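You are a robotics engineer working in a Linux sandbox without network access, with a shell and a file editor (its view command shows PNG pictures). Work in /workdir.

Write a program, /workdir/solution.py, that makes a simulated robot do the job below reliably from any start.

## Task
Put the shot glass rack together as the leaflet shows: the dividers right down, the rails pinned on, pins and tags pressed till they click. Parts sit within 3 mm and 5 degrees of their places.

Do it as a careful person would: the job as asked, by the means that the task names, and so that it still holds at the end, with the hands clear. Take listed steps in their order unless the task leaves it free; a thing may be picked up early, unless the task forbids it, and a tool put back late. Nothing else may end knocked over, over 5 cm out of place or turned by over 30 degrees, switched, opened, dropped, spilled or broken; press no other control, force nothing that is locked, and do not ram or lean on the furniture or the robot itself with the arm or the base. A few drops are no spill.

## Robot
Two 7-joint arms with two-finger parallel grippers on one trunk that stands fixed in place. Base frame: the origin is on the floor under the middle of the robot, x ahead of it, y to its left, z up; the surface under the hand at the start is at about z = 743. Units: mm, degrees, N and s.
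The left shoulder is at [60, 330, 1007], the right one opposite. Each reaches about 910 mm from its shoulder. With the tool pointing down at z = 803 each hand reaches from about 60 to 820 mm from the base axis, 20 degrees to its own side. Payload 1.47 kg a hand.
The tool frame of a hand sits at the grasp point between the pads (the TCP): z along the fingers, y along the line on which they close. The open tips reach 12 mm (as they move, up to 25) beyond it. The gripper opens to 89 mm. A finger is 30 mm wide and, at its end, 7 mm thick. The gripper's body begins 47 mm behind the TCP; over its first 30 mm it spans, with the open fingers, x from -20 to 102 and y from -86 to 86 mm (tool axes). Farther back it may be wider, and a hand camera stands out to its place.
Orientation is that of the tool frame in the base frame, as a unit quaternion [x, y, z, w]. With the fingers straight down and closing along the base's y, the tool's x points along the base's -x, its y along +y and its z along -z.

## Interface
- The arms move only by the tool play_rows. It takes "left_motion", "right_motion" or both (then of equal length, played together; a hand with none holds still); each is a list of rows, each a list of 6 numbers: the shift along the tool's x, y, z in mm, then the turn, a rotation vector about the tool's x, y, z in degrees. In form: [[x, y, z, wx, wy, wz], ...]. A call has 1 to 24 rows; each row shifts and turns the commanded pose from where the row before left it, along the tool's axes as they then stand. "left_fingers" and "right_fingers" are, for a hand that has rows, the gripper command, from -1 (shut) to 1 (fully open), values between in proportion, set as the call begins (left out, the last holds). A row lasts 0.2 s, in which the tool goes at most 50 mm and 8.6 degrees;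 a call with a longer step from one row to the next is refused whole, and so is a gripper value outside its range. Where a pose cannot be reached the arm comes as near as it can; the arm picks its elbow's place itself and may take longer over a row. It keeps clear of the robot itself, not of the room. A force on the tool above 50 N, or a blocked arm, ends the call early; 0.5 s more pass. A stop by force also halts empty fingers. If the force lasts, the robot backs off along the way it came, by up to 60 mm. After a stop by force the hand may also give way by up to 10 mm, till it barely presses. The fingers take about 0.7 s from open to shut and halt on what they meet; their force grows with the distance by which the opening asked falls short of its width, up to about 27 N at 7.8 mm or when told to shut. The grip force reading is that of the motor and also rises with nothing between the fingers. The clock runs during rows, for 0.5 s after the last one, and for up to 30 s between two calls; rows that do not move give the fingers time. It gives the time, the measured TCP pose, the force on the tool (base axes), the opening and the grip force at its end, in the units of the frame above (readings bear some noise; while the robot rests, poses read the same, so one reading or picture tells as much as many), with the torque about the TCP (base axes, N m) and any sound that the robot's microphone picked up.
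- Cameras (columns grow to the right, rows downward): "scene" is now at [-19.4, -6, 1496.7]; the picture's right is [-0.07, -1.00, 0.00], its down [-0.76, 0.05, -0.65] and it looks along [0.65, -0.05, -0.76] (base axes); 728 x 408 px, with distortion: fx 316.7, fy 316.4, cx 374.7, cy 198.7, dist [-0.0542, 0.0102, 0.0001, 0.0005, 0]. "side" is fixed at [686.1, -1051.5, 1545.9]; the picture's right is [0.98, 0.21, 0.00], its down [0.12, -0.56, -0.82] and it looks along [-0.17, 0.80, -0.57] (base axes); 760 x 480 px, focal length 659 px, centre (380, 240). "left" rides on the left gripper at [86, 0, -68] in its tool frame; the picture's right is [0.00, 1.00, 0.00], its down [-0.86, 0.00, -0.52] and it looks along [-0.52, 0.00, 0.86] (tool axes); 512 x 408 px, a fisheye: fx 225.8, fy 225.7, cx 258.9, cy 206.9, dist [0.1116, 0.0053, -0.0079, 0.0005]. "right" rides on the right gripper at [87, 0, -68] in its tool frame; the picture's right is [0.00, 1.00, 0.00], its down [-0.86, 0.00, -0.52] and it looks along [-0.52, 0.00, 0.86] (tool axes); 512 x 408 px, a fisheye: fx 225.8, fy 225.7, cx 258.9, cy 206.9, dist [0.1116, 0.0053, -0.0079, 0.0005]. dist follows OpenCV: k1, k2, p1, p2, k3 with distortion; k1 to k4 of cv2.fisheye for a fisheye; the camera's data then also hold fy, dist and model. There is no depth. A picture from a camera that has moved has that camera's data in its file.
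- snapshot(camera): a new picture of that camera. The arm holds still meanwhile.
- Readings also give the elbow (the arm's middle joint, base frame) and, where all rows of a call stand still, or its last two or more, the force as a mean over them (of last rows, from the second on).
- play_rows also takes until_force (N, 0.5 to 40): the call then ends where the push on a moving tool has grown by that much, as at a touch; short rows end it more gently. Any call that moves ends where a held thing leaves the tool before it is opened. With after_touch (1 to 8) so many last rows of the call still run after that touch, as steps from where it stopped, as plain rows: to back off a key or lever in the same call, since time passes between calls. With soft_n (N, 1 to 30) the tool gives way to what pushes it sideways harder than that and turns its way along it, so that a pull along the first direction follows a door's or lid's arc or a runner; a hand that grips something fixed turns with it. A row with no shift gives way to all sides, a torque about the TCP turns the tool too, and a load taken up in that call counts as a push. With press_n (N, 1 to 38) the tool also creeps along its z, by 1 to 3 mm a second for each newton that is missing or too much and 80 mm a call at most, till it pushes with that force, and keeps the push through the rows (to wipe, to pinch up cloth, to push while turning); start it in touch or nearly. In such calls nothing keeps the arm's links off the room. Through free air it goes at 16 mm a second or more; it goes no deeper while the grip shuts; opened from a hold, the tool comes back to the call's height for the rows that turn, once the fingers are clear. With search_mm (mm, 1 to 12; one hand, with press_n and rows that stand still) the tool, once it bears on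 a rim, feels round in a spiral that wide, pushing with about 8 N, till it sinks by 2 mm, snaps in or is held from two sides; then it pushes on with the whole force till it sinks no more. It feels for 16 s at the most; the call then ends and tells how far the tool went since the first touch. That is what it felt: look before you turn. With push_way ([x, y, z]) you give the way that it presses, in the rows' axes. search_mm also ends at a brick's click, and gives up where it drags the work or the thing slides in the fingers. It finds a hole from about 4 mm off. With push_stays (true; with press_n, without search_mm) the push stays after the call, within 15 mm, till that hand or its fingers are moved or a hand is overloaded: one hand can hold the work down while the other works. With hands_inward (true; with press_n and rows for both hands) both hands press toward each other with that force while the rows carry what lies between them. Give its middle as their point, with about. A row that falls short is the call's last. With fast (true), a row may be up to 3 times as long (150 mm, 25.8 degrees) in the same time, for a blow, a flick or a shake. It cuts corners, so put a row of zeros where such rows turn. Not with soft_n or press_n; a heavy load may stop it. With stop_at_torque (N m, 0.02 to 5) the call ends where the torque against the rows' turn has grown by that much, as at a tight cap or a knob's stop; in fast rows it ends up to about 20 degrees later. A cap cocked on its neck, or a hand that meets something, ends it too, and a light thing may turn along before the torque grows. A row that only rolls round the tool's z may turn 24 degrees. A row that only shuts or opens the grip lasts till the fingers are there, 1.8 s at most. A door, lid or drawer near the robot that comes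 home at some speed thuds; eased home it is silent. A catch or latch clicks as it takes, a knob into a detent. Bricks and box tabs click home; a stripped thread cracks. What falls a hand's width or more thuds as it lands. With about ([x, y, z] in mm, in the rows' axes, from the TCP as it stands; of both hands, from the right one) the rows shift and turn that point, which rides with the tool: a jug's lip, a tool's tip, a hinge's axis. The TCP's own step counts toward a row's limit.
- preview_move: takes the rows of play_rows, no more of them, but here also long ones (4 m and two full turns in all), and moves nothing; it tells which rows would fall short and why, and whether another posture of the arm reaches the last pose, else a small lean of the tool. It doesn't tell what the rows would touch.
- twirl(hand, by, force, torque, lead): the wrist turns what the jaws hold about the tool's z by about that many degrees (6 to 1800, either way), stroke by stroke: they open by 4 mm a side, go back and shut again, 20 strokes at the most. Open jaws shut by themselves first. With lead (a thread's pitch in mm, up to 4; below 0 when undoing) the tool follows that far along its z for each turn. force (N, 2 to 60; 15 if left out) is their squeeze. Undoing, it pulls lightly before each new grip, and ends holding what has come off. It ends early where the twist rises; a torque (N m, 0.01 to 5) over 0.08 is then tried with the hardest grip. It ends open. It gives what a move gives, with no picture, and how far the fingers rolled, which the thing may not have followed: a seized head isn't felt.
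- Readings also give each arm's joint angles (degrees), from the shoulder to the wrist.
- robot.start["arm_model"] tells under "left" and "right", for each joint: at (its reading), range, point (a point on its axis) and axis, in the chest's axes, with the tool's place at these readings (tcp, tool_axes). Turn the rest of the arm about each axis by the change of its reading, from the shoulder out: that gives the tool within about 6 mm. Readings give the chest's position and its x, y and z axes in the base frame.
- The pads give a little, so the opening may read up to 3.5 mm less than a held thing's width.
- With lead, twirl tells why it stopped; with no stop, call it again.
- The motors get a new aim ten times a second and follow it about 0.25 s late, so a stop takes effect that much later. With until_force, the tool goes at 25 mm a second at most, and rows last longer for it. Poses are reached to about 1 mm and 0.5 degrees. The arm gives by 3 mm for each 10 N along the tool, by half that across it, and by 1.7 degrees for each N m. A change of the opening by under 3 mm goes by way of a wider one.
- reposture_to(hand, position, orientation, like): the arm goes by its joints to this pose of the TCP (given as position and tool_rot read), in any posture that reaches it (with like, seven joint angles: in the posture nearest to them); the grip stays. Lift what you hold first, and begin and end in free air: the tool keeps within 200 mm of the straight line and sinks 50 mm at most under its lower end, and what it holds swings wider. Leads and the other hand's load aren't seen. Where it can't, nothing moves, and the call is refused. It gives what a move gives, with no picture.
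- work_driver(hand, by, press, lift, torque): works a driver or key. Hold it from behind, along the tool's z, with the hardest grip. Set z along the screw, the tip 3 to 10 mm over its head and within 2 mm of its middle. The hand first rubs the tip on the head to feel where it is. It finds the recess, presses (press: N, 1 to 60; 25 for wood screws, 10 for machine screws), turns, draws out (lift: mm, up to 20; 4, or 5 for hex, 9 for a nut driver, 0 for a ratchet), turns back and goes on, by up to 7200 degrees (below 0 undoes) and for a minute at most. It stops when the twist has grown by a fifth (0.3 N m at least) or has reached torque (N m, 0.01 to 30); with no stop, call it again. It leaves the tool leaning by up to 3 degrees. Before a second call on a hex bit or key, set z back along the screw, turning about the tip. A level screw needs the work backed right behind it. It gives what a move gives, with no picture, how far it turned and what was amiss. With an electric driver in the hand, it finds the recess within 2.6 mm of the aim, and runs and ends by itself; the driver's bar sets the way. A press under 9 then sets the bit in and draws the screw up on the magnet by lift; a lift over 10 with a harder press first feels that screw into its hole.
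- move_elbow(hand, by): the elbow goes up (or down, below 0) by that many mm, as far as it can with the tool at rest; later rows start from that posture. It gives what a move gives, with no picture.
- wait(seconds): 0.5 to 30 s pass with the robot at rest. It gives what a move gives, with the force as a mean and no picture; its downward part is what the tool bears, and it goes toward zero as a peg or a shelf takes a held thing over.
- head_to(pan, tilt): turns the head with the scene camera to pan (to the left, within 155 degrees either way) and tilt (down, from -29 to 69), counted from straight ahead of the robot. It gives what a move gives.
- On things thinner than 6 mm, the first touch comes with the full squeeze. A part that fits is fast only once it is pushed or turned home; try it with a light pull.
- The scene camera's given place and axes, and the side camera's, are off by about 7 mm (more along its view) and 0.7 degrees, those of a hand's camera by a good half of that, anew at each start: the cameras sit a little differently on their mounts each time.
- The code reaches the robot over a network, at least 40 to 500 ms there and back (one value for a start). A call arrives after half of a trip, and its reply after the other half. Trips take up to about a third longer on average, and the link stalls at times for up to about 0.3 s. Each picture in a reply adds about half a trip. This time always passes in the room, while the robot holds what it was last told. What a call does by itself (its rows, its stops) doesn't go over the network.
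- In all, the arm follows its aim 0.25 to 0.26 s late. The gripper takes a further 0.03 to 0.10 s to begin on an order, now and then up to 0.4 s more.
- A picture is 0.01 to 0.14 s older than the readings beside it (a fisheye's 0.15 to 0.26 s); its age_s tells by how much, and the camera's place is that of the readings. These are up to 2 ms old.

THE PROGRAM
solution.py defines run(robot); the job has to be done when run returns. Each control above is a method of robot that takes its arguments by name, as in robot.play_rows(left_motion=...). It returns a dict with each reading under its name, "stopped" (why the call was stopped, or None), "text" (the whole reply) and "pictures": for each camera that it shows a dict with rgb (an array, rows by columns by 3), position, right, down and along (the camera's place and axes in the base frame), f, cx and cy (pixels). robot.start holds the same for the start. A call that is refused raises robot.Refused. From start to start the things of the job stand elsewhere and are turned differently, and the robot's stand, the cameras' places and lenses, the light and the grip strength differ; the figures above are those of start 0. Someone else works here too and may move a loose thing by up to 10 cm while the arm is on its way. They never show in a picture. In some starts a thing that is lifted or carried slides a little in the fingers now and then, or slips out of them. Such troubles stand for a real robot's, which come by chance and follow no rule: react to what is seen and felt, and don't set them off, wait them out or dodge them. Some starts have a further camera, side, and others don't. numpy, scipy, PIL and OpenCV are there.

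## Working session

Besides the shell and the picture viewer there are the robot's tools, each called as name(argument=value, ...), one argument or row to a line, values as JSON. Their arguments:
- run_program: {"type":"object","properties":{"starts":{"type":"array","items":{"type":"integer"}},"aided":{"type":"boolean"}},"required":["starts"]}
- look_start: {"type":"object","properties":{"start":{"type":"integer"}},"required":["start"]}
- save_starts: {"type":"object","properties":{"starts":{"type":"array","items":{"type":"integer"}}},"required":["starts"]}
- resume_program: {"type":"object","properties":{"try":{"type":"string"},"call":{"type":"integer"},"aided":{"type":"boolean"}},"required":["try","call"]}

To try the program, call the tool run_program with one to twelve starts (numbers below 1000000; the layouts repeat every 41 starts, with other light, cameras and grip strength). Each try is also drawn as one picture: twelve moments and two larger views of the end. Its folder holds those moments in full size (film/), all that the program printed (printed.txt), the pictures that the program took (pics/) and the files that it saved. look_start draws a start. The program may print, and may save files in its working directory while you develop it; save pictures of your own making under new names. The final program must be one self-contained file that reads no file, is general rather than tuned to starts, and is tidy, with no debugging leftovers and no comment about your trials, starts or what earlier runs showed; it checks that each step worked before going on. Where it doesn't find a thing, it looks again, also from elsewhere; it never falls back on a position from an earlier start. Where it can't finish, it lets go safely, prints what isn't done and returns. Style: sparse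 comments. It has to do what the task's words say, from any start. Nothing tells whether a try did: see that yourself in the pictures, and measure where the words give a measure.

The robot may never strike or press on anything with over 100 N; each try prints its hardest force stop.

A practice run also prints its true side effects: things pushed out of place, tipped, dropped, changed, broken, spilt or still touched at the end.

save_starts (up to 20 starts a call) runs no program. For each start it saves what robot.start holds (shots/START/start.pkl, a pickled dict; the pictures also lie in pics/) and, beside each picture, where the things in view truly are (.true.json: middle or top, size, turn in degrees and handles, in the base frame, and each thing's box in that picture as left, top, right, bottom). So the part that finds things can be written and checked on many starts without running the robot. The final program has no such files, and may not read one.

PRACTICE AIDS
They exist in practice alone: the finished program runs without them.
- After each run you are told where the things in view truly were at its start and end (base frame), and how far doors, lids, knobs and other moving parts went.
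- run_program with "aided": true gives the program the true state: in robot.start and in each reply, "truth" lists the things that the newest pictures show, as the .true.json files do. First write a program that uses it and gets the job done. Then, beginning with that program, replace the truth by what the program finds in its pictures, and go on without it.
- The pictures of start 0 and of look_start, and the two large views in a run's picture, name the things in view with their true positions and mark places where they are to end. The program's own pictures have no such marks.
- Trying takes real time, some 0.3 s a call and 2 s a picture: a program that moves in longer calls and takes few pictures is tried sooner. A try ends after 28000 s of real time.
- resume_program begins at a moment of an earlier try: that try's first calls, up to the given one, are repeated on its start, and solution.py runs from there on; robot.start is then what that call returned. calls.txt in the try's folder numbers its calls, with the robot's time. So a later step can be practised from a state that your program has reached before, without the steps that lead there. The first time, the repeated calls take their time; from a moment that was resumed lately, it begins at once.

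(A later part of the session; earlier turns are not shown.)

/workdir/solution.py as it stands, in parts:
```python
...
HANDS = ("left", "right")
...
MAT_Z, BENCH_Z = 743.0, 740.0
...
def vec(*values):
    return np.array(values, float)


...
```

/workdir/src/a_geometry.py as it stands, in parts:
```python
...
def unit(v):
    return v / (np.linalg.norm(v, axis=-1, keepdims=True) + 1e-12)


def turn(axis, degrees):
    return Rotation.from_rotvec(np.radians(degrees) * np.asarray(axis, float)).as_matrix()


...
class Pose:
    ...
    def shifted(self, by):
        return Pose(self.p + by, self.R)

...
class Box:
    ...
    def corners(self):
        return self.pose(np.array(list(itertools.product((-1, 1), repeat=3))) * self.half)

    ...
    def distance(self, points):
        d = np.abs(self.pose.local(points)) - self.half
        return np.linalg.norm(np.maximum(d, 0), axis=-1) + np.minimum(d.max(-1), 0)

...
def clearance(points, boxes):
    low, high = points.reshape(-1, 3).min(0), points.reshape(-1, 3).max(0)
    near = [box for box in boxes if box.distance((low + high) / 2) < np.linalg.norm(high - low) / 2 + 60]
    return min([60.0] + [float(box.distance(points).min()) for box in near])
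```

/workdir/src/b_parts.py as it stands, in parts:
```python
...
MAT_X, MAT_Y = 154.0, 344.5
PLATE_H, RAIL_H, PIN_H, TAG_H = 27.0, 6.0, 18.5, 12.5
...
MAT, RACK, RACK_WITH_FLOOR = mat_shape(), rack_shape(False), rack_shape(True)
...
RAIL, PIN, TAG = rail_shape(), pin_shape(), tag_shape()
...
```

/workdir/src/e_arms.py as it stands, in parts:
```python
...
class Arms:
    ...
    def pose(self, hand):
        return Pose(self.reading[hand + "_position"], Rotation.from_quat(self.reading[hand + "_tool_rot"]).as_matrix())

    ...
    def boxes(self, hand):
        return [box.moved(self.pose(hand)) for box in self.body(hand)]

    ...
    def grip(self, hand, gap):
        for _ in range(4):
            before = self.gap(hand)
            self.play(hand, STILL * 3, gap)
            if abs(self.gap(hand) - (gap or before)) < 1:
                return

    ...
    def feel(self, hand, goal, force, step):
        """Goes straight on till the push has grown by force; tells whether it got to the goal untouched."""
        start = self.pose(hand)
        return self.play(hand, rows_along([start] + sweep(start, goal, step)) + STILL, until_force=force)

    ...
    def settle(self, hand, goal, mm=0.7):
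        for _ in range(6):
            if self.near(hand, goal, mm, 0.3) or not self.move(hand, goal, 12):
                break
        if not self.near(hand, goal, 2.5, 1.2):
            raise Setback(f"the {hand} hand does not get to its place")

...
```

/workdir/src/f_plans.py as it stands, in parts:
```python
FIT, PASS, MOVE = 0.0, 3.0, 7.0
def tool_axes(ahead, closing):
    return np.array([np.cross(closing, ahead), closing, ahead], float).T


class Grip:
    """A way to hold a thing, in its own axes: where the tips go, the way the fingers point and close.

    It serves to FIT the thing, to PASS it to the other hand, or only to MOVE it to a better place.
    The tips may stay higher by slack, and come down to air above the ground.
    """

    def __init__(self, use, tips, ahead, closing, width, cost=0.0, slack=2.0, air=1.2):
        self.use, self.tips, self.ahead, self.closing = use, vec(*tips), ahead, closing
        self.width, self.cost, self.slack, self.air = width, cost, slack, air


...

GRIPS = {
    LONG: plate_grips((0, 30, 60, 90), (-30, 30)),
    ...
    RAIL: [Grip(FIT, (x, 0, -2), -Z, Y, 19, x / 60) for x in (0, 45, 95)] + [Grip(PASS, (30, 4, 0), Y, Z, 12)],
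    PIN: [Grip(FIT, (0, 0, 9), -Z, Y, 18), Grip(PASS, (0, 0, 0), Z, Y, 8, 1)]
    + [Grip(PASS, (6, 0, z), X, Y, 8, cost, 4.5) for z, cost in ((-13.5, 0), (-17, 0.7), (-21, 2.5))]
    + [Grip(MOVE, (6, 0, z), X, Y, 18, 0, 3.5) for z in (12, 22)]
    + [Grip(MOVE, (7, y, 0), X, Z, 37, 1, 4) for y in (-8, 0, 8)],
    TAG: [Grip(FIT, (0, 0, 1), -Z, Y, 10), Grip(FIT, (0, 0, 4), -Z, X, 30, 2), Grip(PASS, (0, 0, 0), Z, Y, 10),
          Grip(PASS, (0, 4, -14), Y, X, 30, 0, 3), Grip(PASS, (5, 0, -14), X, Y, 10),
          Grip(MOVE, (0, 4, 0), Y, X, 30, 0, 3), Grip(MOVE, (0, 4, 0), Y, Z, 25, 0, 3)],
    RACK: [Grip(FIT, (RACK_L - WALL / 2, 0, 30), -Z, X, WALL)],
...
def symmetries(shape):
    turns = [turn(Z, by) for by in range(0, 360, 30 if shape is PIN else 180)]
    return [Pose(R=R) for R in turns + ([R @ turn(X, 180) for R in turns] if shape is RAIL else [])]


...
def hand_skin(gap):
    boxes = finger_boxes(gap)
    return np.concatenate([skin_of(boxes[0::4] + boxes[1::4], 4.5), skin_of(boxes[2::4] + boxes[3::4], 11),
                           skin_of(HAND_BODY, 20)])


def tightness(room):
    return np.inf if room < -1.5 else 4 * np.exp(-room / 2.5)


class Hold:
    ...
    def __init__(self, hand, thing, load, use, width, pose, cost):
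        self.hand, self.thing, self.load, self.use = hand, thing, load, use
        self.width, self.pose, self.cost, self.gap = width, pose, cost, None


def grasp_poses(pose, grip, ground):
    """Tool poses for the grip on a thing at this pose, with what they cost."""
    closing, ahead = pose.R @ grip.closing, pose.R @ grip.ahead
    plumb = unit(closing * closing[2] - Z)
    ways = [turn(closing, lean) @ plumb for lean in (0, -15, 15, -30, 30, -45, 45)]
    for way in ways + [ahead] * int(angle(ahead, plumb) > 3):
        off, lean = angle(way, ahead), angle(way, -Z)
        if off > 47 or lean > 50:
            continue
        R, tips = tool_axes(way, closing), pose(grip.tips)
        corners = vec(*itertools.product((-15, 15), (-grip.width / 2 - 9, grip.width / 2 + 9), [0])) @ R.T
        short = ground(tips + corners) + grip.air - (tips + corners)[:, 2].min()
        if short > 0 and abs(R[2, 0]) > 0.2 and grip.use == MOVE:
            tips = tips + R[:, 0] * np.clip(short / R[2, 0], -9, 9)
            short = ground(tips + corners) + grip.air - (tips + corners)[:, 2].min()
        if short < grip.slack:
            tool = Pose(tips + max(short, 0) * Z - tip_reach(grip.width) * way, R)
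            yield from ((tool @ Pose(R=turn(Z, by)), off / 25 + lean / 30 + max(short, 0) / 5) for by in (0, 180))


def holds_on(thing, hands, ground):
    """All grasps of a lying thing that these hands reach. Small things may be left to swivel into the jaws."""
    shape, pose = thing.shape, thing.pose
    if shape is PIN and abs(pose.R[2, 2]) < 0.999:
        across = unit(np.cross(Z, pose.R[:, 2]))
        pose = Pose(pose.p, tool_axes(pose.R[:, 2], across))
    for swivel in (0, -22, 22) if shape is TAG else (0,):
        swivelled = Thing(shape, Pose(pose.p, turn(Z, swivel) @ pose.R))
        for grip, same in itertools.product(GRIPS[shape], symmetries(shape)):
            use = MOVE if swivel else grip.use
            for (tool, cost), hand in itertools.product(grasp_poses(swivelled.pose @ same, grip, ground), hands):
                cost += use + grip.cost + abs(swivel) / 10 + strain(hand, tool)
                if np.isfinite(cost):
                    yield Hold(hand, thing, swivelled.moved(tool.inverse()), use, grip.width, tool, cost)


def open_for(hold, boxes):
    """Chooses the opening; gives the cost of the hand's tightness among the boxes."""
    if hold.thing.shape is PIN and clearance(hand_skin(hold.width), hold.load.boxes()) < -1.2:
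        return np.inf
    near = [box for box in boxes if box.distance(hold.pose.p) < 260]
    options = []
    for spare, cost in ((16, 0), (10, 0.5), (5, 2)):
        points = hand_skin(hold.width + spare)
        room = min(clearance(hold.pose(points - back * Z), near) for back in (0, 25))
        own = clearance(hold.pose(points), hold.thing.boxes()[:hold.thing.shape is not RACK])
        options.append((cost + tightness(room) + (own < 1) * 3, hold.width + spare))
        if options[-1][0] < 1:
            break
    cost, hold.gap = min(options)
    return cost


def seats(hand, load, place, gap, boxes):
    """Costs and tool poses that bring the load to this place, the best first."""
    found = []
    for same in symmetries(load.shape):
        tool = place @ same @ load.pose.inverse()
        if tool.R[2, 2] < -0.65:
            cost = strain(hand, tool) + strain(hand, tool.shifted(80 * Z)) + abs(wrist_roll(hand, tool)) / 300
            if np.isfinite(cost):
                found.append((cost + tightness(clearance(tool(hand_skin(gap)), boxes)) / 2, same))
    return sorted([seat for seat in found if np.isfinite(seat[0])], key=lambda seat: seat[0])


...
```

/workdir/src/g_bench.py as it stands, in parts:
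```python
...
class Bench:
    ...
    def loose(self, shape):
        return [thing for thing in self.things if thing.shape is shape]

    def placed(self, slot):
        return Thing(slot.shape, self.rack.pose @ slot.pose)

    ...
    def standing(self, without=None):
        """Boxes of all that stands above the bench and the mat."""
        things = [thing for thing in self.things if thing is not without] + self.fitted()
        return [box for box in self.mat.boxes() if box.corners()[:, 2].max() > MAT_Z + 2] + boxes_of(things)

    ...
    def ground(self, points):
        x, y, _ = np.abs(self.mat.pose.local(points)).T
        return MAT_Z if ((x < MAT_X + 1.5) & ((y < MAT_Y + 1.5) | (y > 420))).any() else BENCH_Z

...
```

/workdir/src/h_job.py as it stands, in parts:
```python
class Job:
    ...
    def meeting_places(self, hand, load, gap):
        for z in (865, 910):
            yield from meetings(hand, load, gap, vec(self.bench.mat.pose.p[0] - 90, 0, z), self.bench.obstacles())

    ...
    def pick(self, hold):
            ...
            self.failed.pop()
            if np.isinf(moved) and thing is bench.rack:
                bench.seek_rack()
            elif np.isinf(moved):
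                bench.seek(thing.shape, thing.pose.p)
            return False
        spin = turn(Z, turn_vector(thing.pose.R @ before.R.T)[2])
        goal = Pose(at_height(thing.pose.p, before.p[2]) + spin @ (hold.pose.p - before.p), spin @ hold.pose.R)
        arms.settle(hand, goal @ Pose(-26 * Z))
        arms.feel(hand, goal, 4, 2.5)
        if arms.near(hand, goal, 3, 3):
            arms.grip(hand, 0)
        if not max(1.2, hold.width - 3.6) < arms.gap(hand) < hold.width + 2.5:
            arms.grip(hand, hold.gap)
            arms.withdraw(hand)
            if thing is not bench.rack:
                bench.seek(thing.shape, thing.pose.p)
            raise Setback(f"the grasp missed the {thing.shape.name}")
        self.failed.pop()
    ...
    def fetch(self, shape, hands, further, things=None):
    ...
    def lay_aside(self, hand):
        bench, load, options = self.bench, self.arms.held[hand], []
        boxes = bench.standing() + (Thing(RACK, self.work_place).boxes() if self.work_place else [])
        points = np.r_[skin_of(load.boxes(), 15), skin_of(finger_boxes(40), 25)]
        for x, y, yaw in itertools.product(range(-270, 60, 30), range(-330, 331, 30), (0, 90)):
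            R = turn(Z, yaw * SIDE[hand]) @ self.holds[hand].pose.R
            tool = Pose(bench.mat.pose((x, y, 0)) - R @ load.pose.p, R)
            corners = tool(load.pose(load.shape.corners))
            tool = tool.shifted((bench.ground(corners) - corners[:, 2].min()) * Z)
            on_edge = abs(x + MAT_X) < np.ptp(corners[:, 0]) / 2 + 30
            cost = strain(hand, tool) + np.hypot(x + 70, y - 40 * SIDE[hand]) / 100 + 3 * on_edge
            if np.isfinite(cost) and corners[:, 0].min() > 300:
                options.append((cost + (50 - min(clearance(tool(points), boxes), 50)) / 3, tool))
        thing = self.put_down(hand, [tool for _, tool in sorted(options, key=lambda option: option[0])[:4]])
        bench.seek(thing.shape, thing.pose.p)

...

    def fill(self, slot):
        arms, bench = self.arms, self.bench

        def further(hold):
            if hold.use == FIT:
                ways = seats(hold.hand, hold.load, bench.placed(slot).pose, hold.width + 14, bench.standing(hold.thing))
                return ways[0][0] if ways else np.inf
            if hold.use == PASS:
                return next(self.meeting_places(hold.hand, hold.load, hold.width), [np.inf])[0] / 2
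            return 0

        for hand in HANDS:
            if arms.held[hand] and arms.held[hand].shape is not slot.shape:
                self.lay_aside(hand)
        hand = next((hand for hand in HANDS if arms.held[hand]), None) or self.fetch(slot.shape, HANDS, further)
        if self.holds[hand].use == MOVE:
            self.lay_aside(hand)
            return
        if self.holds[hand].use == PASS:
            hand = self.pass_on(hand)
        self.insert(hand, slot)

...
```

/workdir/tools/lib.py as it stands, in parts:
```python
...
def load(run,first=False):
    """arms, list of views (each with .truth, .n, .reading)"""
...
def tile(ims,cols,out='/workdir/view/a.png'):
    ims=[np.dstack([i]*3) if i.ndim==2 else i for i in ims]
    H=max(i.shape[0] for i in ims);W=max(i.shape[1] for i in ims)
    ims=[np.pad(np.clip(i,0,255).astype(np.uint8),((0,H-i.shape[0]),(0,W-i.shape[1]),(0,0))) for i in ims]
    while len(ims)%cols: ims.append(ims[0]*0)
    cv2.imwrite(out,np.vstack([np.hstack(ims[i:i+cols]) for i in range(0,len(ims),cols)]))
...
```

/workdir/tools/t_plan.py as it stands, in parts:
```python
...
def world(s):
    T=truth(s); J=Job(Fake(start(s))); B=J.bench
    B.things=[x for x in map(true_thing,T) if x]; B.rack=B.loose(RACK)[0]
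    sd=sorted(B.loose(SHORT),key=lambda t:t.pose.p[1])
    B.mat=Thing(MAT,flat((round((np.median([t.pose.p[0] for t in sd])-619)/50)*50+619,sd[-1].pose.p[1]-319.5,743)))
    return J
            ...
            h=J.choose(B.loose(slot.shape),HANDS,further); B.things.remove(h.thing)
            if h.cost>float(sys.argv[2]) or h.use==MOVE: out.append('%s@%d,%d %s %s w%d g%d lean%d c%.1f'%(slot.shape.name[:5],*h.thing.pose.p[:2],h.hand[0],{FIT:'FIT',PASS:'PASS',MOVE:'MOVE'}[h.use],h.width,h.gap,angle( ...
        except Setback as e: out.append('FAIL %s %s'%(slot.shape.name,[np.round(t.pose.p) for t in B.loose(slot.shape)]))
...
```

```bash
cd /workdir && python3 - <<'E'
p='src/f_plans.py'; s=open(p).read()
s=s.replace('''    The tips may stay higher by slack, and come down to air above the ground.
''','''    The tips may stay higher by slack and come down to air above the ground; the fingers may lean by leeway.
''')
s=s.replace('''slack=2.0, air=1.2):
        self.use, self.tips, self.ahead, self.closing = use, vec(*tips), ahead, closing
        self.width, self.cost, self.slack, self.air = width, cost, slack, air''','''slack=2.0, air=1.2, leeway=47):
        self.use, self.tips, self.ahead, self.closing = use, vec(*tips), ahead, closing
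        self.width, self.cost, self.slack, self.air, self.leeway = width, cost, slack, air, leeway''')
s=s.replace('if off > 47 or','if off > grip.leeway or').replace('Grip(FIT, (0, 0, 9), -Z, Y, 18)','Grip(FIT, (0, 0, 9), -Z, Y, 18, leeway=8)')
open(p,'w').write(s)
E
(python3 tools/t_plan.py $(seq -s, 0 20) 9 > /tmp/a.txt &  python3 tools/t_plan.py $(seq -s, 21 40) 9 > /tmp/b.txt; wait); cat /tmp/a.txt /tmp/b.txt
```

```text
0 8s pin@686,-273 r MOVE w37 g53 lean0 c12.2
1 35s pin@648,-195 r PASS w8 g13 lean30 c14.1 | pin@507,-192 r MOVE w37 g53 lean15 c14.3
2 9s 
3 10s pin@482,-294 r MOVE w18 g34 lean0 c9.4 | tag@693,-275 r FIT w30 g46 lean0 c11.3
4 18s pin@689,-376 r MOVE w18 g34 lean0 c15.7 | pin@550,-394 r MOVE w37 g47 lean15 c15.8
5 10s pin@528,-209 r MOVE w37 g53 lean0 c10.7 | FAIL tag [array([ 841., -328.,  745.]), array([ 843., -238.,  745.])] | FAIL tag [array([ 841., -328.,  745.]), array([ 843., -238.,  745.])]
6 10s pin@517,-316 r PASS w8 g18 lean0 c9.1
7 20s pin@577,-190 r MOVE w37 g47 lean15 c17.7
8 38s pin@558,-234 r MOVE w37 g53 lean35 c14.8 | pin@519,-291 r MOVE w37 g53 lean15 c15.1 | pin@602,-288 r MOVE w37 g53 lean15 c17.5 | tag@738,-343 r MOVE w30 g46 lean15 c14.2
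9 8s pin@661,-303 r MOVE w18 g34 lean0 c10.5 | tag@864,-234 r FIT w30 g46 lean30 c10.7
10 9s pin@712,-342 r PASS w8 g24 lean0 c9.1 | pin@579,-298 r MOVE w37 g53 lean0 c11.0
11 7s pin@550,-393 r MOVE w37 g53 lean19 c13.0
12 8s tag@908,-169 r MOVE w30 g46 lean45 c17.8
13 9s pin@753,-357 r MOVE w18 g34 lean0 c11.6 | pin@579,-341 r MOVE w37 g53 lean0 c11.7 | tag@878,-382 r FIT w30 g46 lean30 c11.0
14 9s pin@649,-215 r MOVE w18 g34 lean0 c10.3 | tag@858,-134 r FIT w30 g46 lean45 c12.5
15 13s rail@672,-284 r FIT w19 g35 lean0 c9.7 | pin@758,-356 r PASS w8 g24 lean0 c11.1 | pin@594,-366 r PASS w8 g18 lean0 c11.4 | pin@561,-345 r MOVE w37 g53 lean0 c11.0
16 13s pin@477,-276 r PASS w8 g24 lean0 c9.2 | pin@673,-289 r MOVE w18 g34 lean0 c11.3
17 9s pin@747,-412 r PASS w8 g18 lean0 c11.2 | tag@805,-359 r FIT w10 g26 lean15 c9.4 | tag@843,-395 r FIT w30 g46 lean30 c10.6
18 28s pin@511,-199 r MOVE w18 g34 lean0 c13.6 | FAIL pin [array([ 572., -139.,  752.])] | tag@837,-201 r FIT w30 g46 lean30 c9.7 | tag@849,-313 r FIT w30 g46 lean30 c10.6
19 11s pin@673,-286 r MOVE w18 g34 lean13 c11.1 | pin@687,-245 r MOVE w37 g47 lean15 c18.1
20 11s FAIL pin [array([437., -73., 747.])]
21 8s tag@801,-223 r FIT w10 g15 lean15 c9.1 | tag@870,-212 r FIT w30 g46 lean30 c11.3
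22 8s pin@685,-289 r PASS w8 g24 lean0 c9.0 | pin@604,-300 r MOVE w18 g34 lean0 c10.0 | FAIL tag [array([ 792., -207.,  745.])]
23 11s pin@434,-142 r MOVE w37 g53 lean13 c12.8
24 7s pin@491,-232 r MOVE w18 g34 lean13 c9.9
25 9s 
26 9s pin@575,-345 r MOVE w18 g34 lean13 c10.3
27 11s rail@630,-232 r FIT w19 g24 lean0 c9.3
28 10s tag@789,-225 r FIT w30 g46 lean15 c9.9
29 8s 
30 8s 
31 24s pin@513,-192 r MOVE w37 g53 lean15 c18.9 | tag@714,-178 r FIT w30 g46 lean0 c11.5
32 12s pin@728,-296 r PASS w8 g13 lean30 c13.6 | tag@808,-329 r FIT w30 g40 lean15 c9.6 | tag@836,-229 r FIT w30 g46 lean30 c10.7
33 9s pin@647,-391 r MOVE w37 g53 lean0 c13.8
34 9s pin@666,-291 r MOVE w37 g53 lean0 c13.2
35 52s pin@751,-278 r PASS w8 g24 lean0 c9.2 | tag@826,-221 r FIT w10 g15 lean45 c12.0
36 8s 
37 10s 
38 9s pin@549,-390 r MOVE w18 g34 lean13 c10.1 | pin@585,-357 r MOVE w18 g34 lean0 c9.9
39 9s 
40 8s pin@611,-302 r MOVE w18 g34 lean0 c10.0 | tag@696,-246 r FIT w30 g46 lean0 c9.0
```

```bash
cd /workdir && cat > /tmp/d.py <<'E'
__name__='x'
exec(open('/workdir/tools/t_plan.py').read())
ims=[]
for s in (1,4,7,8,18,19,31,32,22,3,15,33):
    J=world(s); B=J.bench; m=B.mat.pose.p; k=1.25
    im=np.full((230,490,3),255,np.uint8)
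    P=lambda p:np.round(np.c_[(p[:,0]-m[0]+165)*k,(m[1]-215-p[:,1])*k]*8).astype(np.int32)
    for b in B.mat.boxes(): cv2.polylines(im,[cv2.convexHull(P(b.corners()))],True,(90,90,90),1,cv2.LINE_AA,3)
    for t in B.loose(PIN)+B.loose(TAG):
        for h in t.shape.hulls: cv2.fillConvexPoly(im,cv2.convexHull(P(t.pose(h))),(0,0,220) if t.shape is PIN else (0,190,220),cv2.LINE_AA,3)
    cv2.putText(im,str(s),(3,15),0,0.6,(0,0,0)); cv2.rectangle(im,(0,0),(489,229),(255,0,0)); ims.append(im)
tile(ims,3)
E
python3 /tmp/d.py
```

```text
(no output)
```

View /workdir/view/a.png

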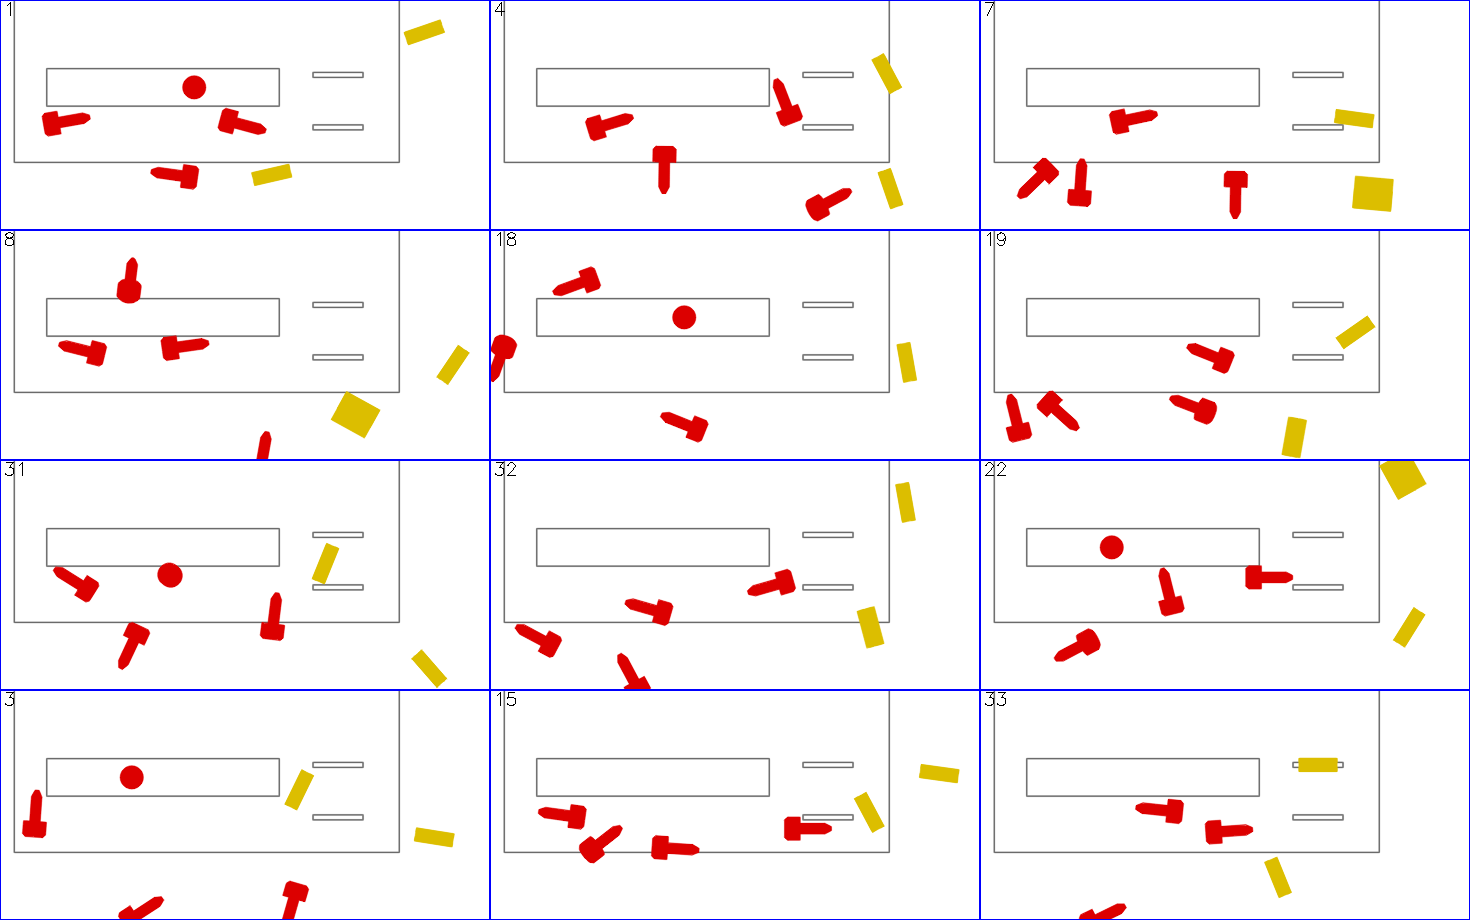

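```bash
cd /workdir && python3 - <<'E'
p='src/f_plans.py'; s=open(p).read()
s=s.replace('''GRIPS = {''','''def end_grips():
    """Pinches of a pin from head to tip, for where it lies along a wall."""
    for skew, aside in itertools.product(range(-24, 25, 6), range(-12, 13, 2)):
        R, tip = turn(X, skew), PIN_H * np.sin(np.radians(skew))
        if abs(aside - tip) < 13.5 and abs(aside + tip) < 16 and (abs(aside) > 5 or not aside):
            cost = 1 + abs(skew) / 20 + (abs(aside - tip) / 10) ** 3
            yield Grip(MOVE, 7 * X + aside * R @ Y, X, R @ Z, 37, cost, 5, leeway=10)


GRIPS = {''')
s=s.replace('''    + [Grip(MOVE, (6, 0, z), X, Y, 18, 0, 3.5) for z in (12, 22)]
    + [Grip(MOVE, (7, y, 0), X, Z, 37, 1, 4) for y in (-8, 0, 8)],
    TAG: [Grip(FIT, (0, 0, 1), -Z, Y, 10), Grip(FIT, (0, 0, 4), -Z, X, 30, 2), Grip(PASS, (0, 0, 0), Z, Y, 10),
          Grip(PASS, (0, 4, -14), Y, X, 30, 0, 3), Grip(PASS, (5, 0, -14), X, Y, 10),
          Grip(MOVE, (0, 4, 0), Y, X, 30, 0, 3), Grip(MOVE, (0, 4, 0), Y, Z, 25, 0, 3)],''','''    + [Grip(MOVE, (6, 0, z), X, Y, 18, 0, 3.5) for z in (12, 22)] + list(end_grips()),
    TAG: [Grip(FIT, (0, 0, 1), -Z, Y, 10), Grip(FIT, (0, 0, 7.5), -Z, Y, 10, 2.5, leeway=16),
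          Grip(FIT, (0, 0, 4), -Z, X, 30, 2), Grip(PASS, (0, 0, 0), Z, Y, 10),
          Grip(PASS, (0, 4, -14), Y, X, 30, 0, 3.5), Grip(PASS, (5, 0, -14), X, Y, 10),
          Grip(MOVE, (0, 4, 0), Y, X, 30, 0, 5.5), Grip(MOVE, (0, 4, 0), Y, Z, 25, 0, 5.5)],''')
s=s.replace('''        corners = vec(*itertools.product((-15, 15), (-grip.width / 2 - 9, grip.width / 2 + 9), [0])) @ R.T
        short = ground(tips + corners) + grip.air - (tips + corners)[:, 2].min()
        if short > 0 and abs(R[2, 0]) > 0.2 and grip.use == MOVE:
            tips = tips + R[:, 0] * np.clip(short / R[2, 0], -9, 9)
            short = ground(tips + corners) + grip.air - (tips + corners)[:, 2].min()
''','''        rim = vec(*itertools.product(range(-15, 16, 5), (-grip.width / 2 - 12, grip.width / 2 + 12), [0])) @ R.T

        def too_low(tips):
            return (ground(tips + rim) + grip.air - (tips + rim)[:, 2]).max()

        if too_low(tips) > 0 and abs(R[2, 0]) > 0.2 and grip.use == MOVE and grip.leeway > 10:
            tips = tips + R[:, 0] * np.clip(too_low(tips) / R[2, 0], -9, 9)
        short = too_low(tips)
''')
s=s.replace('''    shape, pose = thing.shape, thing.pose
    if shape is PIN and abs(pose.R[2, 2]) < 0.999:
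        across = unit(np.cross(Z, pose.R[:, 2]))
        pose = Pose(pose.p, tool_axes(pose.R[:, 2], across))
''','''    shape, pose, sames = thing.shape, thing.pose, symmetries(thing.shape)
    if shape is PIN and abs(pose.R[2, 2]) < 0.8:
        pose, sames = Pose(pose.p, tool_axes(pose.R[:, 2], unit(np.cross(Z, pose.R[:, 2])))), sames[::6]
''').replace('itertools.product(GRIPS[shape], symmetries(shape)):\n            use','itertools.product(GRIPS[shape], sames):\n            use')
old=s[s.index('def open_for'):s.index('def seats')]
new='''def open_for(hold, boxes):
    """Chooses the opening, and a sidestep to come down clear of a wall; gives the cost of the hand's tightness."""
    if hold.thing.shape is PIN and hold.use == PASS and clearance(hand_skin(hold.width), hold.load.boxes()) < -1.2:
        return np.inf
    near = [box for box in boxes if box.distance(hold.pose.p) < 260]
    own, options = hold.thing.boxes() * (hold.thing.shape is not RACK), [(np.inf, 0, 0)]
    for spare, narrowness in ((16, 0), (10, 0.5), (5, 2)):
        points = hand_skin(hold.width + spare)
        there = clearance(hold.pose(points), near)
        for aside in (0, -3.5, 3.5)[:3 * (there > -1.5) if there < 3 else 1]:
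            room = min(clearance(hold.pose(points + vec(aside, 0, -back)), near) for back in (0, 25))
            cost = narrowness + tightness(room) + (aside != 0) * (0.5 + max(0, -there))
            options.append((cost + 3 * (clearance(hold.pose(points + aside * X), own) < 0.5), hold.width + spare, aside))
        if min(options)[0] < 1:
            break
    cost, hold.gap, hold.aside = min(options)
    return cost


'''
s=s.replace(old,new).replace('self.width, self.pose, self.cost, self.gap = width, pose, cost, None','self.width, self.pose, self.cost = width, pose, cost\n        self.gap = self.aside = None')
open(p,'w').write(s)
p='src/g_bench.py'; s=open(p).read()
s=s.replace('return MAT_Z if ((x < MAT_X + 1.5) & ((y < MAT_Y + 1.5) | (y > 420))).any() else BENCH_Z','return np.where((x < MAT_X + 1.5) & ((y < MAT_Y + 1.5) | (y > 420)), MAT_Z, BENCH_Z)')
open(p,'w').write(s)
p='src/h_job.py'; s=open(p).read()
s=s.replace('tool = tool.shifted((bench.ground(corners) - corners[:, 2].min()) * Z)','tool = tool.shifted((bench.ground(corners) - corners[:, 2]).max() * Z)')
s=s.replace('''        arms.settle(hand, goal @ Pose(-26 * Z))
        arms.feel(hand, goal, 4, 2.5)
''','''        arms.settle(hand, goal @ Pose((hold.aside, 0, -26)))
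        if arms.feel(hand, goal @ Pose(hold.aside * X), 4, 2.5) and hold.aside:
            arms.feel(hand, goal, 3, 0.7)
''')
open(p,'w').write(s)
p='tools/t_plan.py'; s=open(p).read()
s=s.replace("g%d lean%d c%.1f'","g%d a%d lean%d c%.1f'").replace("h.gap,angle","h.gap,h.aside,angle")
open(p,'w').write(s)
E
(python3 tools/t_plan.py $(seq -s, 0 20) 9.5 > /tmp/a.txt &  python3 tools/t_plan.py $(seq -s, 21 40) 9.5 > /tmp/b.txt; wait); cat /tmp/a.txt /tmp/b.txt | grep -E "@|FAIL"
```

```text
0 9s pin@686,-273 r MOVE w37 g53 a0 lean0 c12.2
1 18s pin@507,-192 r MOVE w37 g53 a0 lean0 c11.6 | pin@648,-195 r MOVE w37 g53 a0 lean0 c13.6
3 10s pin@482,-294 r MOVE w18 g34 a0 lean0 c9.4 | tag@693,-275 r FIT w30 g46 a0 lean0 c11.3
4 10s pin@550,-394 r MOVE w37 g53 a0 lean0 c11.9 | pin@689,-376 r MOVE w37 g53 a0 lean0 c13.9
5 9s pin@528,-209 r MOVE w37 g53 a0 lean0 c10.7 | tag@841,-328 r MOVE w30 g46 a0 lean30 c13.9 | tag@843,-238 r MOVE w25 g41 a0 lean30 c16.1
7 13s pin@577,-190 r MOVE w37 g53 a0 lean0 c12.3
8 14s pin@519,-291 r MOVE w37 g53 a0 lean0 c11.9 | pin@602,-288 r MOVE w37 g53 a3 lean0 c12.8 | FAIL pin [array([ 558., -234.,  754.])] | tag@738,-343 r PASS w30 g46 a-3 lean0 c9.6
9 14s pin@661,-303 r MOVE w18 g34 a0 lean0 c10.5 | tag@864,-234 r FIT w30 g46 a0 lean30 c10.7
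10 10s pin@579,-298 r MOVE w37 g53 a0 lean0 c11.4
11 19s FAIL pin [array([ 550., -393.,  750.])]
12 29s tag@908,-169 r MOVE w30 g46 a0 lean45 c17.8
13 10s pin@753,-357 r MOVE w18 g34 a0 lean0 c11.6 | pin@579,-341 r MOVE w37 g53 a-3 lean0 c12.0 | tag@878,-382 r FIT w30 g46 a0 lean30 c11.0
14 11s tag@858,-134 r FIT w30 g46 a0 lean45 c12.5
15 14s rail@672,-284 r FIT w19 g35 a0 lean0 c9.7 | pin@758,-356 r PASS w8 g24 a0 lean0 c11.1 | pin@594,-366 r PASS w8 g18 a0 lean0 c11.4 | pin@561,-345 r MOVE w37 g53 a0 lean0 c11.4
16 13s pin@673,-289 r MOVE w18 g34 a0 lean0 c11.3
17 12s pin@747,-412 r PASS w8 g18 a3 lean0 c10.5 | tag@843,-395 r FIT w30 g46 a0 lean30 c10.6
18 28s pin@511,-199 r MOVE w18 g34 a3 lean0 c12.0 | pin@572,-139 r MOVE w37 g47 a3 lean0 c14.0 | tag@837,-201 r FIT w30 g46 a0 lean30 c9.7 | tag@849,-313 r FIT w30 g46 a0 lean30 c10.6
19 11s pin@673,-286 r MOVE w18 g34 a0 lean13 c11.1 | pin@687,-245 r MOVE w37 g53 a0 lean0 c12.6
20 12s FAIL pin [array([437., -73., 747.])]
21 10s tag@870,-212 r FIT w30 g46 a0 lean30 c11.3
22 10s pin@604,-300 r MOVE w18 g34 a0 lean0 c10.0 | tag@792,-207 r MOVE w30 g46 a0 lean45 c15.2
23 11s FAIL pin [array([ 434., -142.,  747.])]
24 6s pin@491,-232 r MOVE w18 g34 a0 lean13 c9.9
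26 7s pin@575,-345 r MOVE w18 g34 a0 lean13 c10.3
28 10s tag@789,-225 r FIT w30 g46 a0 lean15 c9.9
31 19s pin@513,-192 r MOVE w37 g53 a-3 lean0 c12.6
32 10s pin@728,-296 r MOVE w18 g34 a3 lean0 c13.1 | tag@808,-329 r FIT w30 g40 a0 lean15 c9.6 | tag@836,-229 r FIT w30 g46 a0 lean30 c10.7
33 8s pin@647,-391 r MOVE w37 g53 a0 lean0 c12.4
34 17s pin@666,-291 r MOVE w37 g53 a0 lean0 c12.0
35 64s tag@826,-221 r FIT w10 g15 a3 lean45 c11.9
38 9s pin@549,-390 r MOVE w18 g34 a0 lean13 c10.1 | pin@585,-357 r MOVE w18 g34 a0 lean0 c9.9
40 13s pin@611,-302 r MOVE w18 g34 a0 lean0 c10.0
```

```bash
cd /workdir && python3 - <<'E'
p='src/h_job.py'; s=open(p).read()
old=s[s.index('    def fill(self, slot):'):s.index('        for hand in HANDS:\n            if arms.held[hand] and arms.held[hand].shape is not slot.shape')]
new='''    def cost_to_fit(self, hold, slot):
        """What is still to do after this grasp; one that leads nowhere serves to move the part."""
        bench, ways = self.bench, []
        if hold.use == FIT:
            ways = seats(hold.hand, hold.load, bench.placed(slot).pose, hold.width + 14, bench.standing(hold.thing))
        if hold.use == PASS:
            ways = list(itertools.islice(self.meeting_places(hold.hand, hold.load, hold.width), 1))
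        if ways:
            return ways[0][0] / 2
        cost, hold.use = MOVE - hold.use, MOVE
        return cost

    def fill(self, slot):
        arms = self.arms
'''
s=s.replace(old,new).replace('''        hand = next((hand for hand in HANDS if arms.held[hand]), None) or self.fetch(slot.shape, HANDS, further)
''','''        hand = next((hand for hand in HANDS if arms.held[hand]), None)
        hand = hand or self.fetch(slot.shape, HANDS, lambda hold: self.cost_to_fit(hold, slot))
''')
open(p,'w').write(s)
p='tools/t_plan.py'; s=open(p).read()
s=s[:s.index('        def further')]+'        further=lambda h:J.cost_to_fit(h,slot)\n'+s[s.index('        try:\n'):]
open(p,'w').write(s)
E
python3 tools/t_plan.py 8 8; tools/build.sh
```

```text
8 16s pin@519,-291 r MOVE w37 g53 a0 lean0 c11.9 | pin@602,-288 r MOVE w37 g53 a3 lean0 c12.8 | pin@558,-234 r MOVE w8 g24 a0 lean0 c14.9 | tag@738,-343 r PASS w30 g46 a-3 lean0 c9.6
```

run_program(
  starts=[0,3,12],
  aided=true,
)

```text
start 0: the program ran to its end; ended at 420 s after 243 calls; force stops 0; side effects: none; picture: runs/009_start0/film.png
truly, at the start (base frame, mm): shot glass rack middle [608.0, 26.0, 773.0], turned -13.0 degrees; long divider middle [619.0, 195.0, 770.0], turned 0.0 degrees; long divider middle [619.0, 231.0, 770.0], turned 0.0 degrees; short divider middle [619.0, 267.0, 770.0], turned 0.0 degrees; short divider middle [619.0, 303.0, 770.0], turned 0.0 degrees; short divider middle [619.0, 339.0, 770.0], turned 0.0 degrees; top rail middle [621.0, -120.0, 749.0], turned -1.0 degrees; top rail middle [623.0, -176.0, 749.0], turned 7.0 degrees; push pin middle [441.0, -264.0, 749.0], turned 168.0 degrees; push pin middle [520.0, -343.0, 747.0], turned -89.0 degrees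; push pin middle [637.0, -345.0, 747.0], turned -131.0 degrees; push pin middle [686.0, -273.0, 752.0], turned 178.0 degrees; rack tag middle [769.0, -269.0, 755.0], turned 130.0 degrees; rack tag middle [702.0, -332.0, 752.0], turned 92.0 degrees; wash jet middle [574.0, -450.0, 750.0], turned -90.0 degrees; wash jet middle [626.0, -450.0, 750.0], turned -90.0 degrees
truly, at the end (base frame, mm): shot glass rack middle [357.0, 0.0, 770.0], turned -90.0 degrees; long divider middle [387.0, 0.0, 772.0], turned -90.0 degrees; long divider middle [618.0, 77.0, 770.0], turned 0.0 degrees; short divider middle [619.0, 267.0, 770.0], turned 0.0 degrees; short divider middle [619.0, 303.0, 770.0], turned 0.0 degrees; short divider middle [619.0, 339.0, 770.0], turned 0.0 degrees; top rail middle [621.0, -120.0, 749.0], turned -1.0 degrees; top rail middle [623.0, -176.0, 749.0], turned 7.0 degrees; push pin middle [441.0, -264.0, 749.0], turned 168.0 degrees; push pin middle [520.0, -343.0, 747.0], turned -89.0 degrees; push pin middle [637.0, -345.0, 747.0], turned -131.0 degrees; push pin middle [686.0, -273.0, 752.0], turned 178.0 degrees; rack tag middle [769.0, -269.0, 755.0], turned 130.0 degrees; rack tag middle [702.0, -332.0, 752.0], turned 92.0 degrees; wide wash arm middle [504.0, -535.0, 756.0], turned -90.0 degrees; wash jet middle [574.0, -450.0, 750.0], turned -90.0 degrees
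Trying again: the long divider does not sit right.
Trying again: the long divider does not sit right.
Trying again: the long divider does not sit right.
Trying again: the long divider did not go in.
Trying again: the long divider did not go in.
Traceback (most recent call last):
  File "solution.py", line 1827, in run
    try: _run(LOG)
         ~~~~^^^^^
  File "solution.py", line 1721, in run
    job.work()
    ~~~~~~~~^^
  File "solution.py", line 1707, in work
    self.attempt(lambda: self.fill(slot), lambda: slot.done, 9)
    ~~~~~~~~~~~~^^^^^^^^^^^^^^^^^^^^^^^^^^^^^^^^^^^^^^^^^^^^^^^
  File "solution.py", line 1690, in attempt
    self.lay_aside(hand)
    ~~~~~~~~~~~~~~^^^^^^
  File "solution.py", line 1750, in new
    f(self, *a, **k); return old(self, *a, **k)
                             ~~~^^^^^^^^^^^^^^^
  File "solution.py", line 1498, in lay_aside
    bench.seek(thing.shape, thing.pose.p)
    ~~~~~~~~~~^^^^^^^^^^^^^^^^^^^^^^^^^^^
  File "solution.py", line 1340, in seek
    self.take_stock(views, shape, place, (140, 140), np.linalg.norm((place - self.rack.pose.p)[:2]) < 220)
    ~~~~~~~~~~~~~~~^^^^^^^^^^^^^^^^^^^^^^^^^^^^^^^^^^^^^^^^^^^^^^^^^^^^^^^^^^^^^^^^^^^^^^^^^^^^^^^^^^^^^^^
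  File "solution.py", line 1333, in take_stock
    floors += (BENCH_Z + RACK_H, BENCH_Z + RACK_H + 2 * RAIL_H) * on_rack
              ~~~~~~~~~~~~~~~~~~~~~~~~~~~~~~~~~~~~~~~~~~~~~~~~~~^~~~~~~~~
TypeError: can't multiply sequence by non-int of type 'numpy.bool'
END calls 243 pics 44 clock 420 real 695 cpu 79

start 3: the program ran to its end; ended at 416 s after 207 calls; force stops 0; side effects: none; picture: runs/009_start3/film.png
truly, at the start (base frame, mm): shot glass rack middle [583.0, -3.0, 773.0], turned 165.0 degrees; long divider middle [611.0, 141.0, 744.0], turned -9.0 degrees; long divider middle [619.0, 231.0, 770.0], turned 0.0 degrees; short divider middle [619.0, 267.0, 770.0], turned 0.0 degrees; short divider middle [619.0, 303.0, 770.0], turned 0.0 degrees; short divider middle [619.0, 339.0, 770.0], turned 0.0 degrees; top rail middle [617.0, -162.0, 749.0], turned -3.0 degrees; top rail middle [627.0, -221.0, 749.0], turned 4.0 degrees; push pin middle [482.0, -294.0, 752.0], turned -4.0 degrees; push pin middle [559.0, -265.0, 763.0], turned -90.0 degrees; push pin middle [568.0, -372.0, 752.0], turned -57.0 degrees; push pin middle [687.0, -368.0, 749.0], turned 164.0 degrees; rack tag middle [693.0, -275.0, 755.0], turned -26.0 degrees; rack tag middle [801.0, -313.0, 752.0], turned -99.0 degrees; wash jet middle [574.0, -450.0, 750.0], turned -90.0 degrees; wash jet middle [626.0, -450.0, 750.0], turned -90.0 degrees
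truly, at the end (base frame, mm): shot glass rack middle [360.0, 0.0, 770.0], turned 89.0 degrees; long divider middle [611.0, 153.0, 744.0], turned -2.0 degrees; long divider middle [390.0, 0.0, 772.0], turned 89.0 degrees; short divider middle [619.0, 267.0, 770.0], turned 0.0 degrees; short divider middle [619.0, 303.0, 770.0], turned 0.0 degrees; short divider middle [619.0, 339.0, 770.0], turned 0.0 degrees; top rail middle [617.0, -162.0, 749.0], turned -3.0 degrees; top rail middle [627.0, -221.0, 749.0], turned 4.0 degrees; push pin middle [482.0, -294.0, 752.0], turned -4.0 degrees; push pin middle [559.0, -265.0, 763.0], turned -90.0 degrees; push pin middle [568.0, -372.0, 752.0], turned -57.0 degrees; push pin middle [687.0, -368.0, 749.0], turned 164.0 degrees; rack tag middle [693.0, -275.0, 755.0], turned -26.0 degrees; rack tag middle [801.0, -313.0, 752.0], turned -99.0 degrees; shot glass rack leaflet middle [886.0, 20.0, 873.0], turned -90.0 degrees
Trying again: the long divider does not sit right.
Trying again: the long divider does not sit right.
Traceback (most recent call last):
  File "solution.py", line 1827, in run
    try: _run(LOG)
         ~~~~^^^^^
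  File "solution.py", line 1721, in run
    job.work()
    ~~~~~~~~^^
  File "solution.py", line 1707, in work
    self.attempt(lambda: self.fill(slot), lambda: slot.done, 9)
    ~~~~~~~~~~~~^^^^^^^^^^^^^^^^^^^^^^^^^^^^^^^^^^^^^^^^^^^^^^^
  File "solution.py", line 1692, in attempt
    step()
    ~~~~^^
  File "solution.py", line 1707, in <lambda>
    self.attempt(lambda: self.fill(slot), lambda: slot.done, 9)
                         ~~~~~~~~~^^^^^^
  File "solution.py", line 1750, in new
    f(self, *a, **k); return old(self, *a, **k)
                             ~~~^^^^^^^^^^^^^^^
  File "solution.py", line 1671, in fill
    hand = hand or self.fetch(slot.shape, HANDS, lambda hold: self.cost_to_fit(hold, slot))
                   ~~~~~~~~~~^^^^^^^^^^^^^^^^^^^^^^^^^^^^^^^^^^^^^^^^^^^^^^^^^^^^^^^^^^^^^^
  File "solution.py", line 1469, in fetch
    if self.pick(hold):
       ~~~~~~~~~^^^^^^
  File "solution.py", line 1745, in new
    r = old(self, *a, **k); f(self, r, *a, **k); return r
  File "solution.py", line 1452, in pick
    bench.seek(thing.shape, thing.pose.p)
    ~~~~~~~~~~^^^^^^^^^^^^^^^^^^^^^^^^^^^
  File "solution.py", line 1340, in seek
    self.take_stock(views, shape, place, (140, 140), np.linalg.norm((place - self.rack.pose.p)[:2]) < 220)
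    ~~~~~~~~~~~~~~~^^^^^^^^^^^^^^^^^^^^^^^^^^^^^^^^^^^^^^^^^^^^^^^^^^^^^^^^^^^^^^^^^^^^^^^^^^^^^^^^^^^^^^^
  File "solution.py", line 1333, in take_stock
    floors += (BENCH_Z + RACK_H, BENCH_Z + RACK_H + 2 * RAIL_H) * on_rack
              ~~~~~~~~~~~~~~~~~~~~~~~~~~~~~~~~~~~~~~~~~~~~~~~~~~^~~~~~~~~
TypeError: can't multiply sequence by non-int of type 'numpy.bool'
END calls 207 pics 42 clock 416 real 688 cpu 115

start 12: the program ran to its end; ended at 593 s after 298 calls; force stops 0; side effects: none; picture: runs/009_start12/film.png
truly, at the start (base frame, mm): shot glass rack middle [599.0, 155.0, 773.0], turned 177.0 degrees; long divider middle [619.0, 295.0, 770.0], turned 0.0 degrees; long divider middle [619.0, 331.0, 770.0], turned 0.0 degrees; short divider middle [619.0, 367.0, 770.0], turned 0.0 degrees; short divider middle [603.0, 403.0, 770.0], turned 0.0 degrees; short divider middle [619.0, 439.0, 770.0], turned 0.0 degrees; top rail middle [606.0, -66.0, 749.0], turned 0.0 degrees; top rail middle [630.0, -5.0, 749.0], turned 4.0 degrees; push pin middle [589.0, -244.0, 749.0], turned 102.0 degrees; push pin middle [535.0, -184.0, 763.0], turned 49.0 degrees; push pin middle [627.0, -185.0, 763.0], turned 165.0 degrees; push pin middle [680.0, -224.0, 752.0], turned -144.0 degrees; rack tag middle [724.0, -155.0, 759.0], turned -90.0 degrees; rack tag middle [908.0, -169.0, 752.0], turned 156.0 degrees; drip dish middle [419.0, 715.0, 751.0], turned -90.0 degrees; barrel seal middle [429.0, 800.0, 753.0], turned -90.0 degrees
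truly, at the end (base frame, mm): shot glass rack middle [355.0, -4.0, 770.0], turned 88.0 degrees; long divider middle [385.0, -5.0, 772.0], turned 88.0 degrees; long divider middle [618.0, 149.0, 770.0], turned -1.0 degrees; short divider middle [619.0, 367.0, 770.0], turned 0.0 degrees; short divider middle [603.0, 403.0, 770.0], turned 0.0 degrees; short divider middle [619.0, 439.0, 770.0], turned 0.0 degrees; top rail middle [606.0, -66.0, 749.0], turned 0.0 degrees; top rail middle [630.0, -5.0, 749.0], turned 4.0 degrees; push pin middle [589.0, -244.0, 749.0], turned 102.0 degrees; push pin middle [535.0, -184.0, 763.0], turned 49.0 degrees; push pin middle [627.0, -185.0, 763.0], turned 165.0 degrees; push pin middle [680.0, -224.0, 752.0], turned -144.0 degrees; rack tag middle [724.0, -155.0, 759.0], turned -90.0 degrees; rack tag middle [908.0, -169.0, 752.0], turned 156.0 degrees; wide wash arm middle [504.0, -435.0, 756.0], turned -90.0 degrees; wash jet middle [574.0, -405.0, 750.0], turned -90.0 degrees
Trying again: the long divider does not sit right.
Trying again: the long divider does not sit right.
Trying again: the long divider does not sit right.
Trying again: the long divider does not sit right.
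Trying again: the long divider does not sit right.
Trying again: the long divider did not go in.
Trying again: the long divider did not go in.
Traceback (most recent call last):
  File "solution.py", line 1827, in run
    try: _run(LOG)
         ~~~~^^^^^
  File "solution.py", line 1721, in run
    job.work()
    ~~~~~~~~^^
  File "solution.py", line 1707, in work
    self.attempt(lambda: self.fill(slot), lambda: slot.done, 9)
    ~~~~~~~~~~~~^^^^^^^^^^^^^^^^^^^^^^^^^^^^^^^^^^^^^^^^^^^^^^^
  File "solution.py", line 1690, in attempt
    self.lay_aside(hand)
    ~~~~~~~~~~~~~~^^^^^^
  File "solution.py", line 1750, in new
    f(self, *a, **k); return old(self, *a, **k)
                             ~~~^^^^^^^^^^^^^^^
  File "solution.py", line 1498, in lay_aside
    bench.seek(thing.shape, thing.pose.p)
    ~~~~~~~~~~^^^^^^^^^^^^^^^^^^^^^^^^^^^
  File "solution.py", line 1340, in seek
    self.take_stock(views, shape, place, (140, 140), np.linalg.norm((place - self.rack.pose.p)[:2]) < 220)
    ~~~~~~~~~~~~~~~^^^^^^^^^^^^^^^^^^^^^^^^^^^^^^^^^^^^^^^^^^^^^^^^^^^^^^^^^^^^^^^^^^^^^^^^^^^^^^^^^^^^^^^
  File "solution.py", line 1333, in take_stock
    floors += (BENCH_Z + RACK_H, BENCH_Z + RACK_H + 2 * RAIL_H) * on_rack
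              ~~~~~~~~~~~~~~~~~~~~~~~~~~~~~~~~~~~~~~~~~~~~~~~~~~^~~~~~~~~
TypeError: can't multiply sequence by non-int of type 'numpy.bool'
END calls 298 pics 54 clock 592 real 931 cpu 105
```

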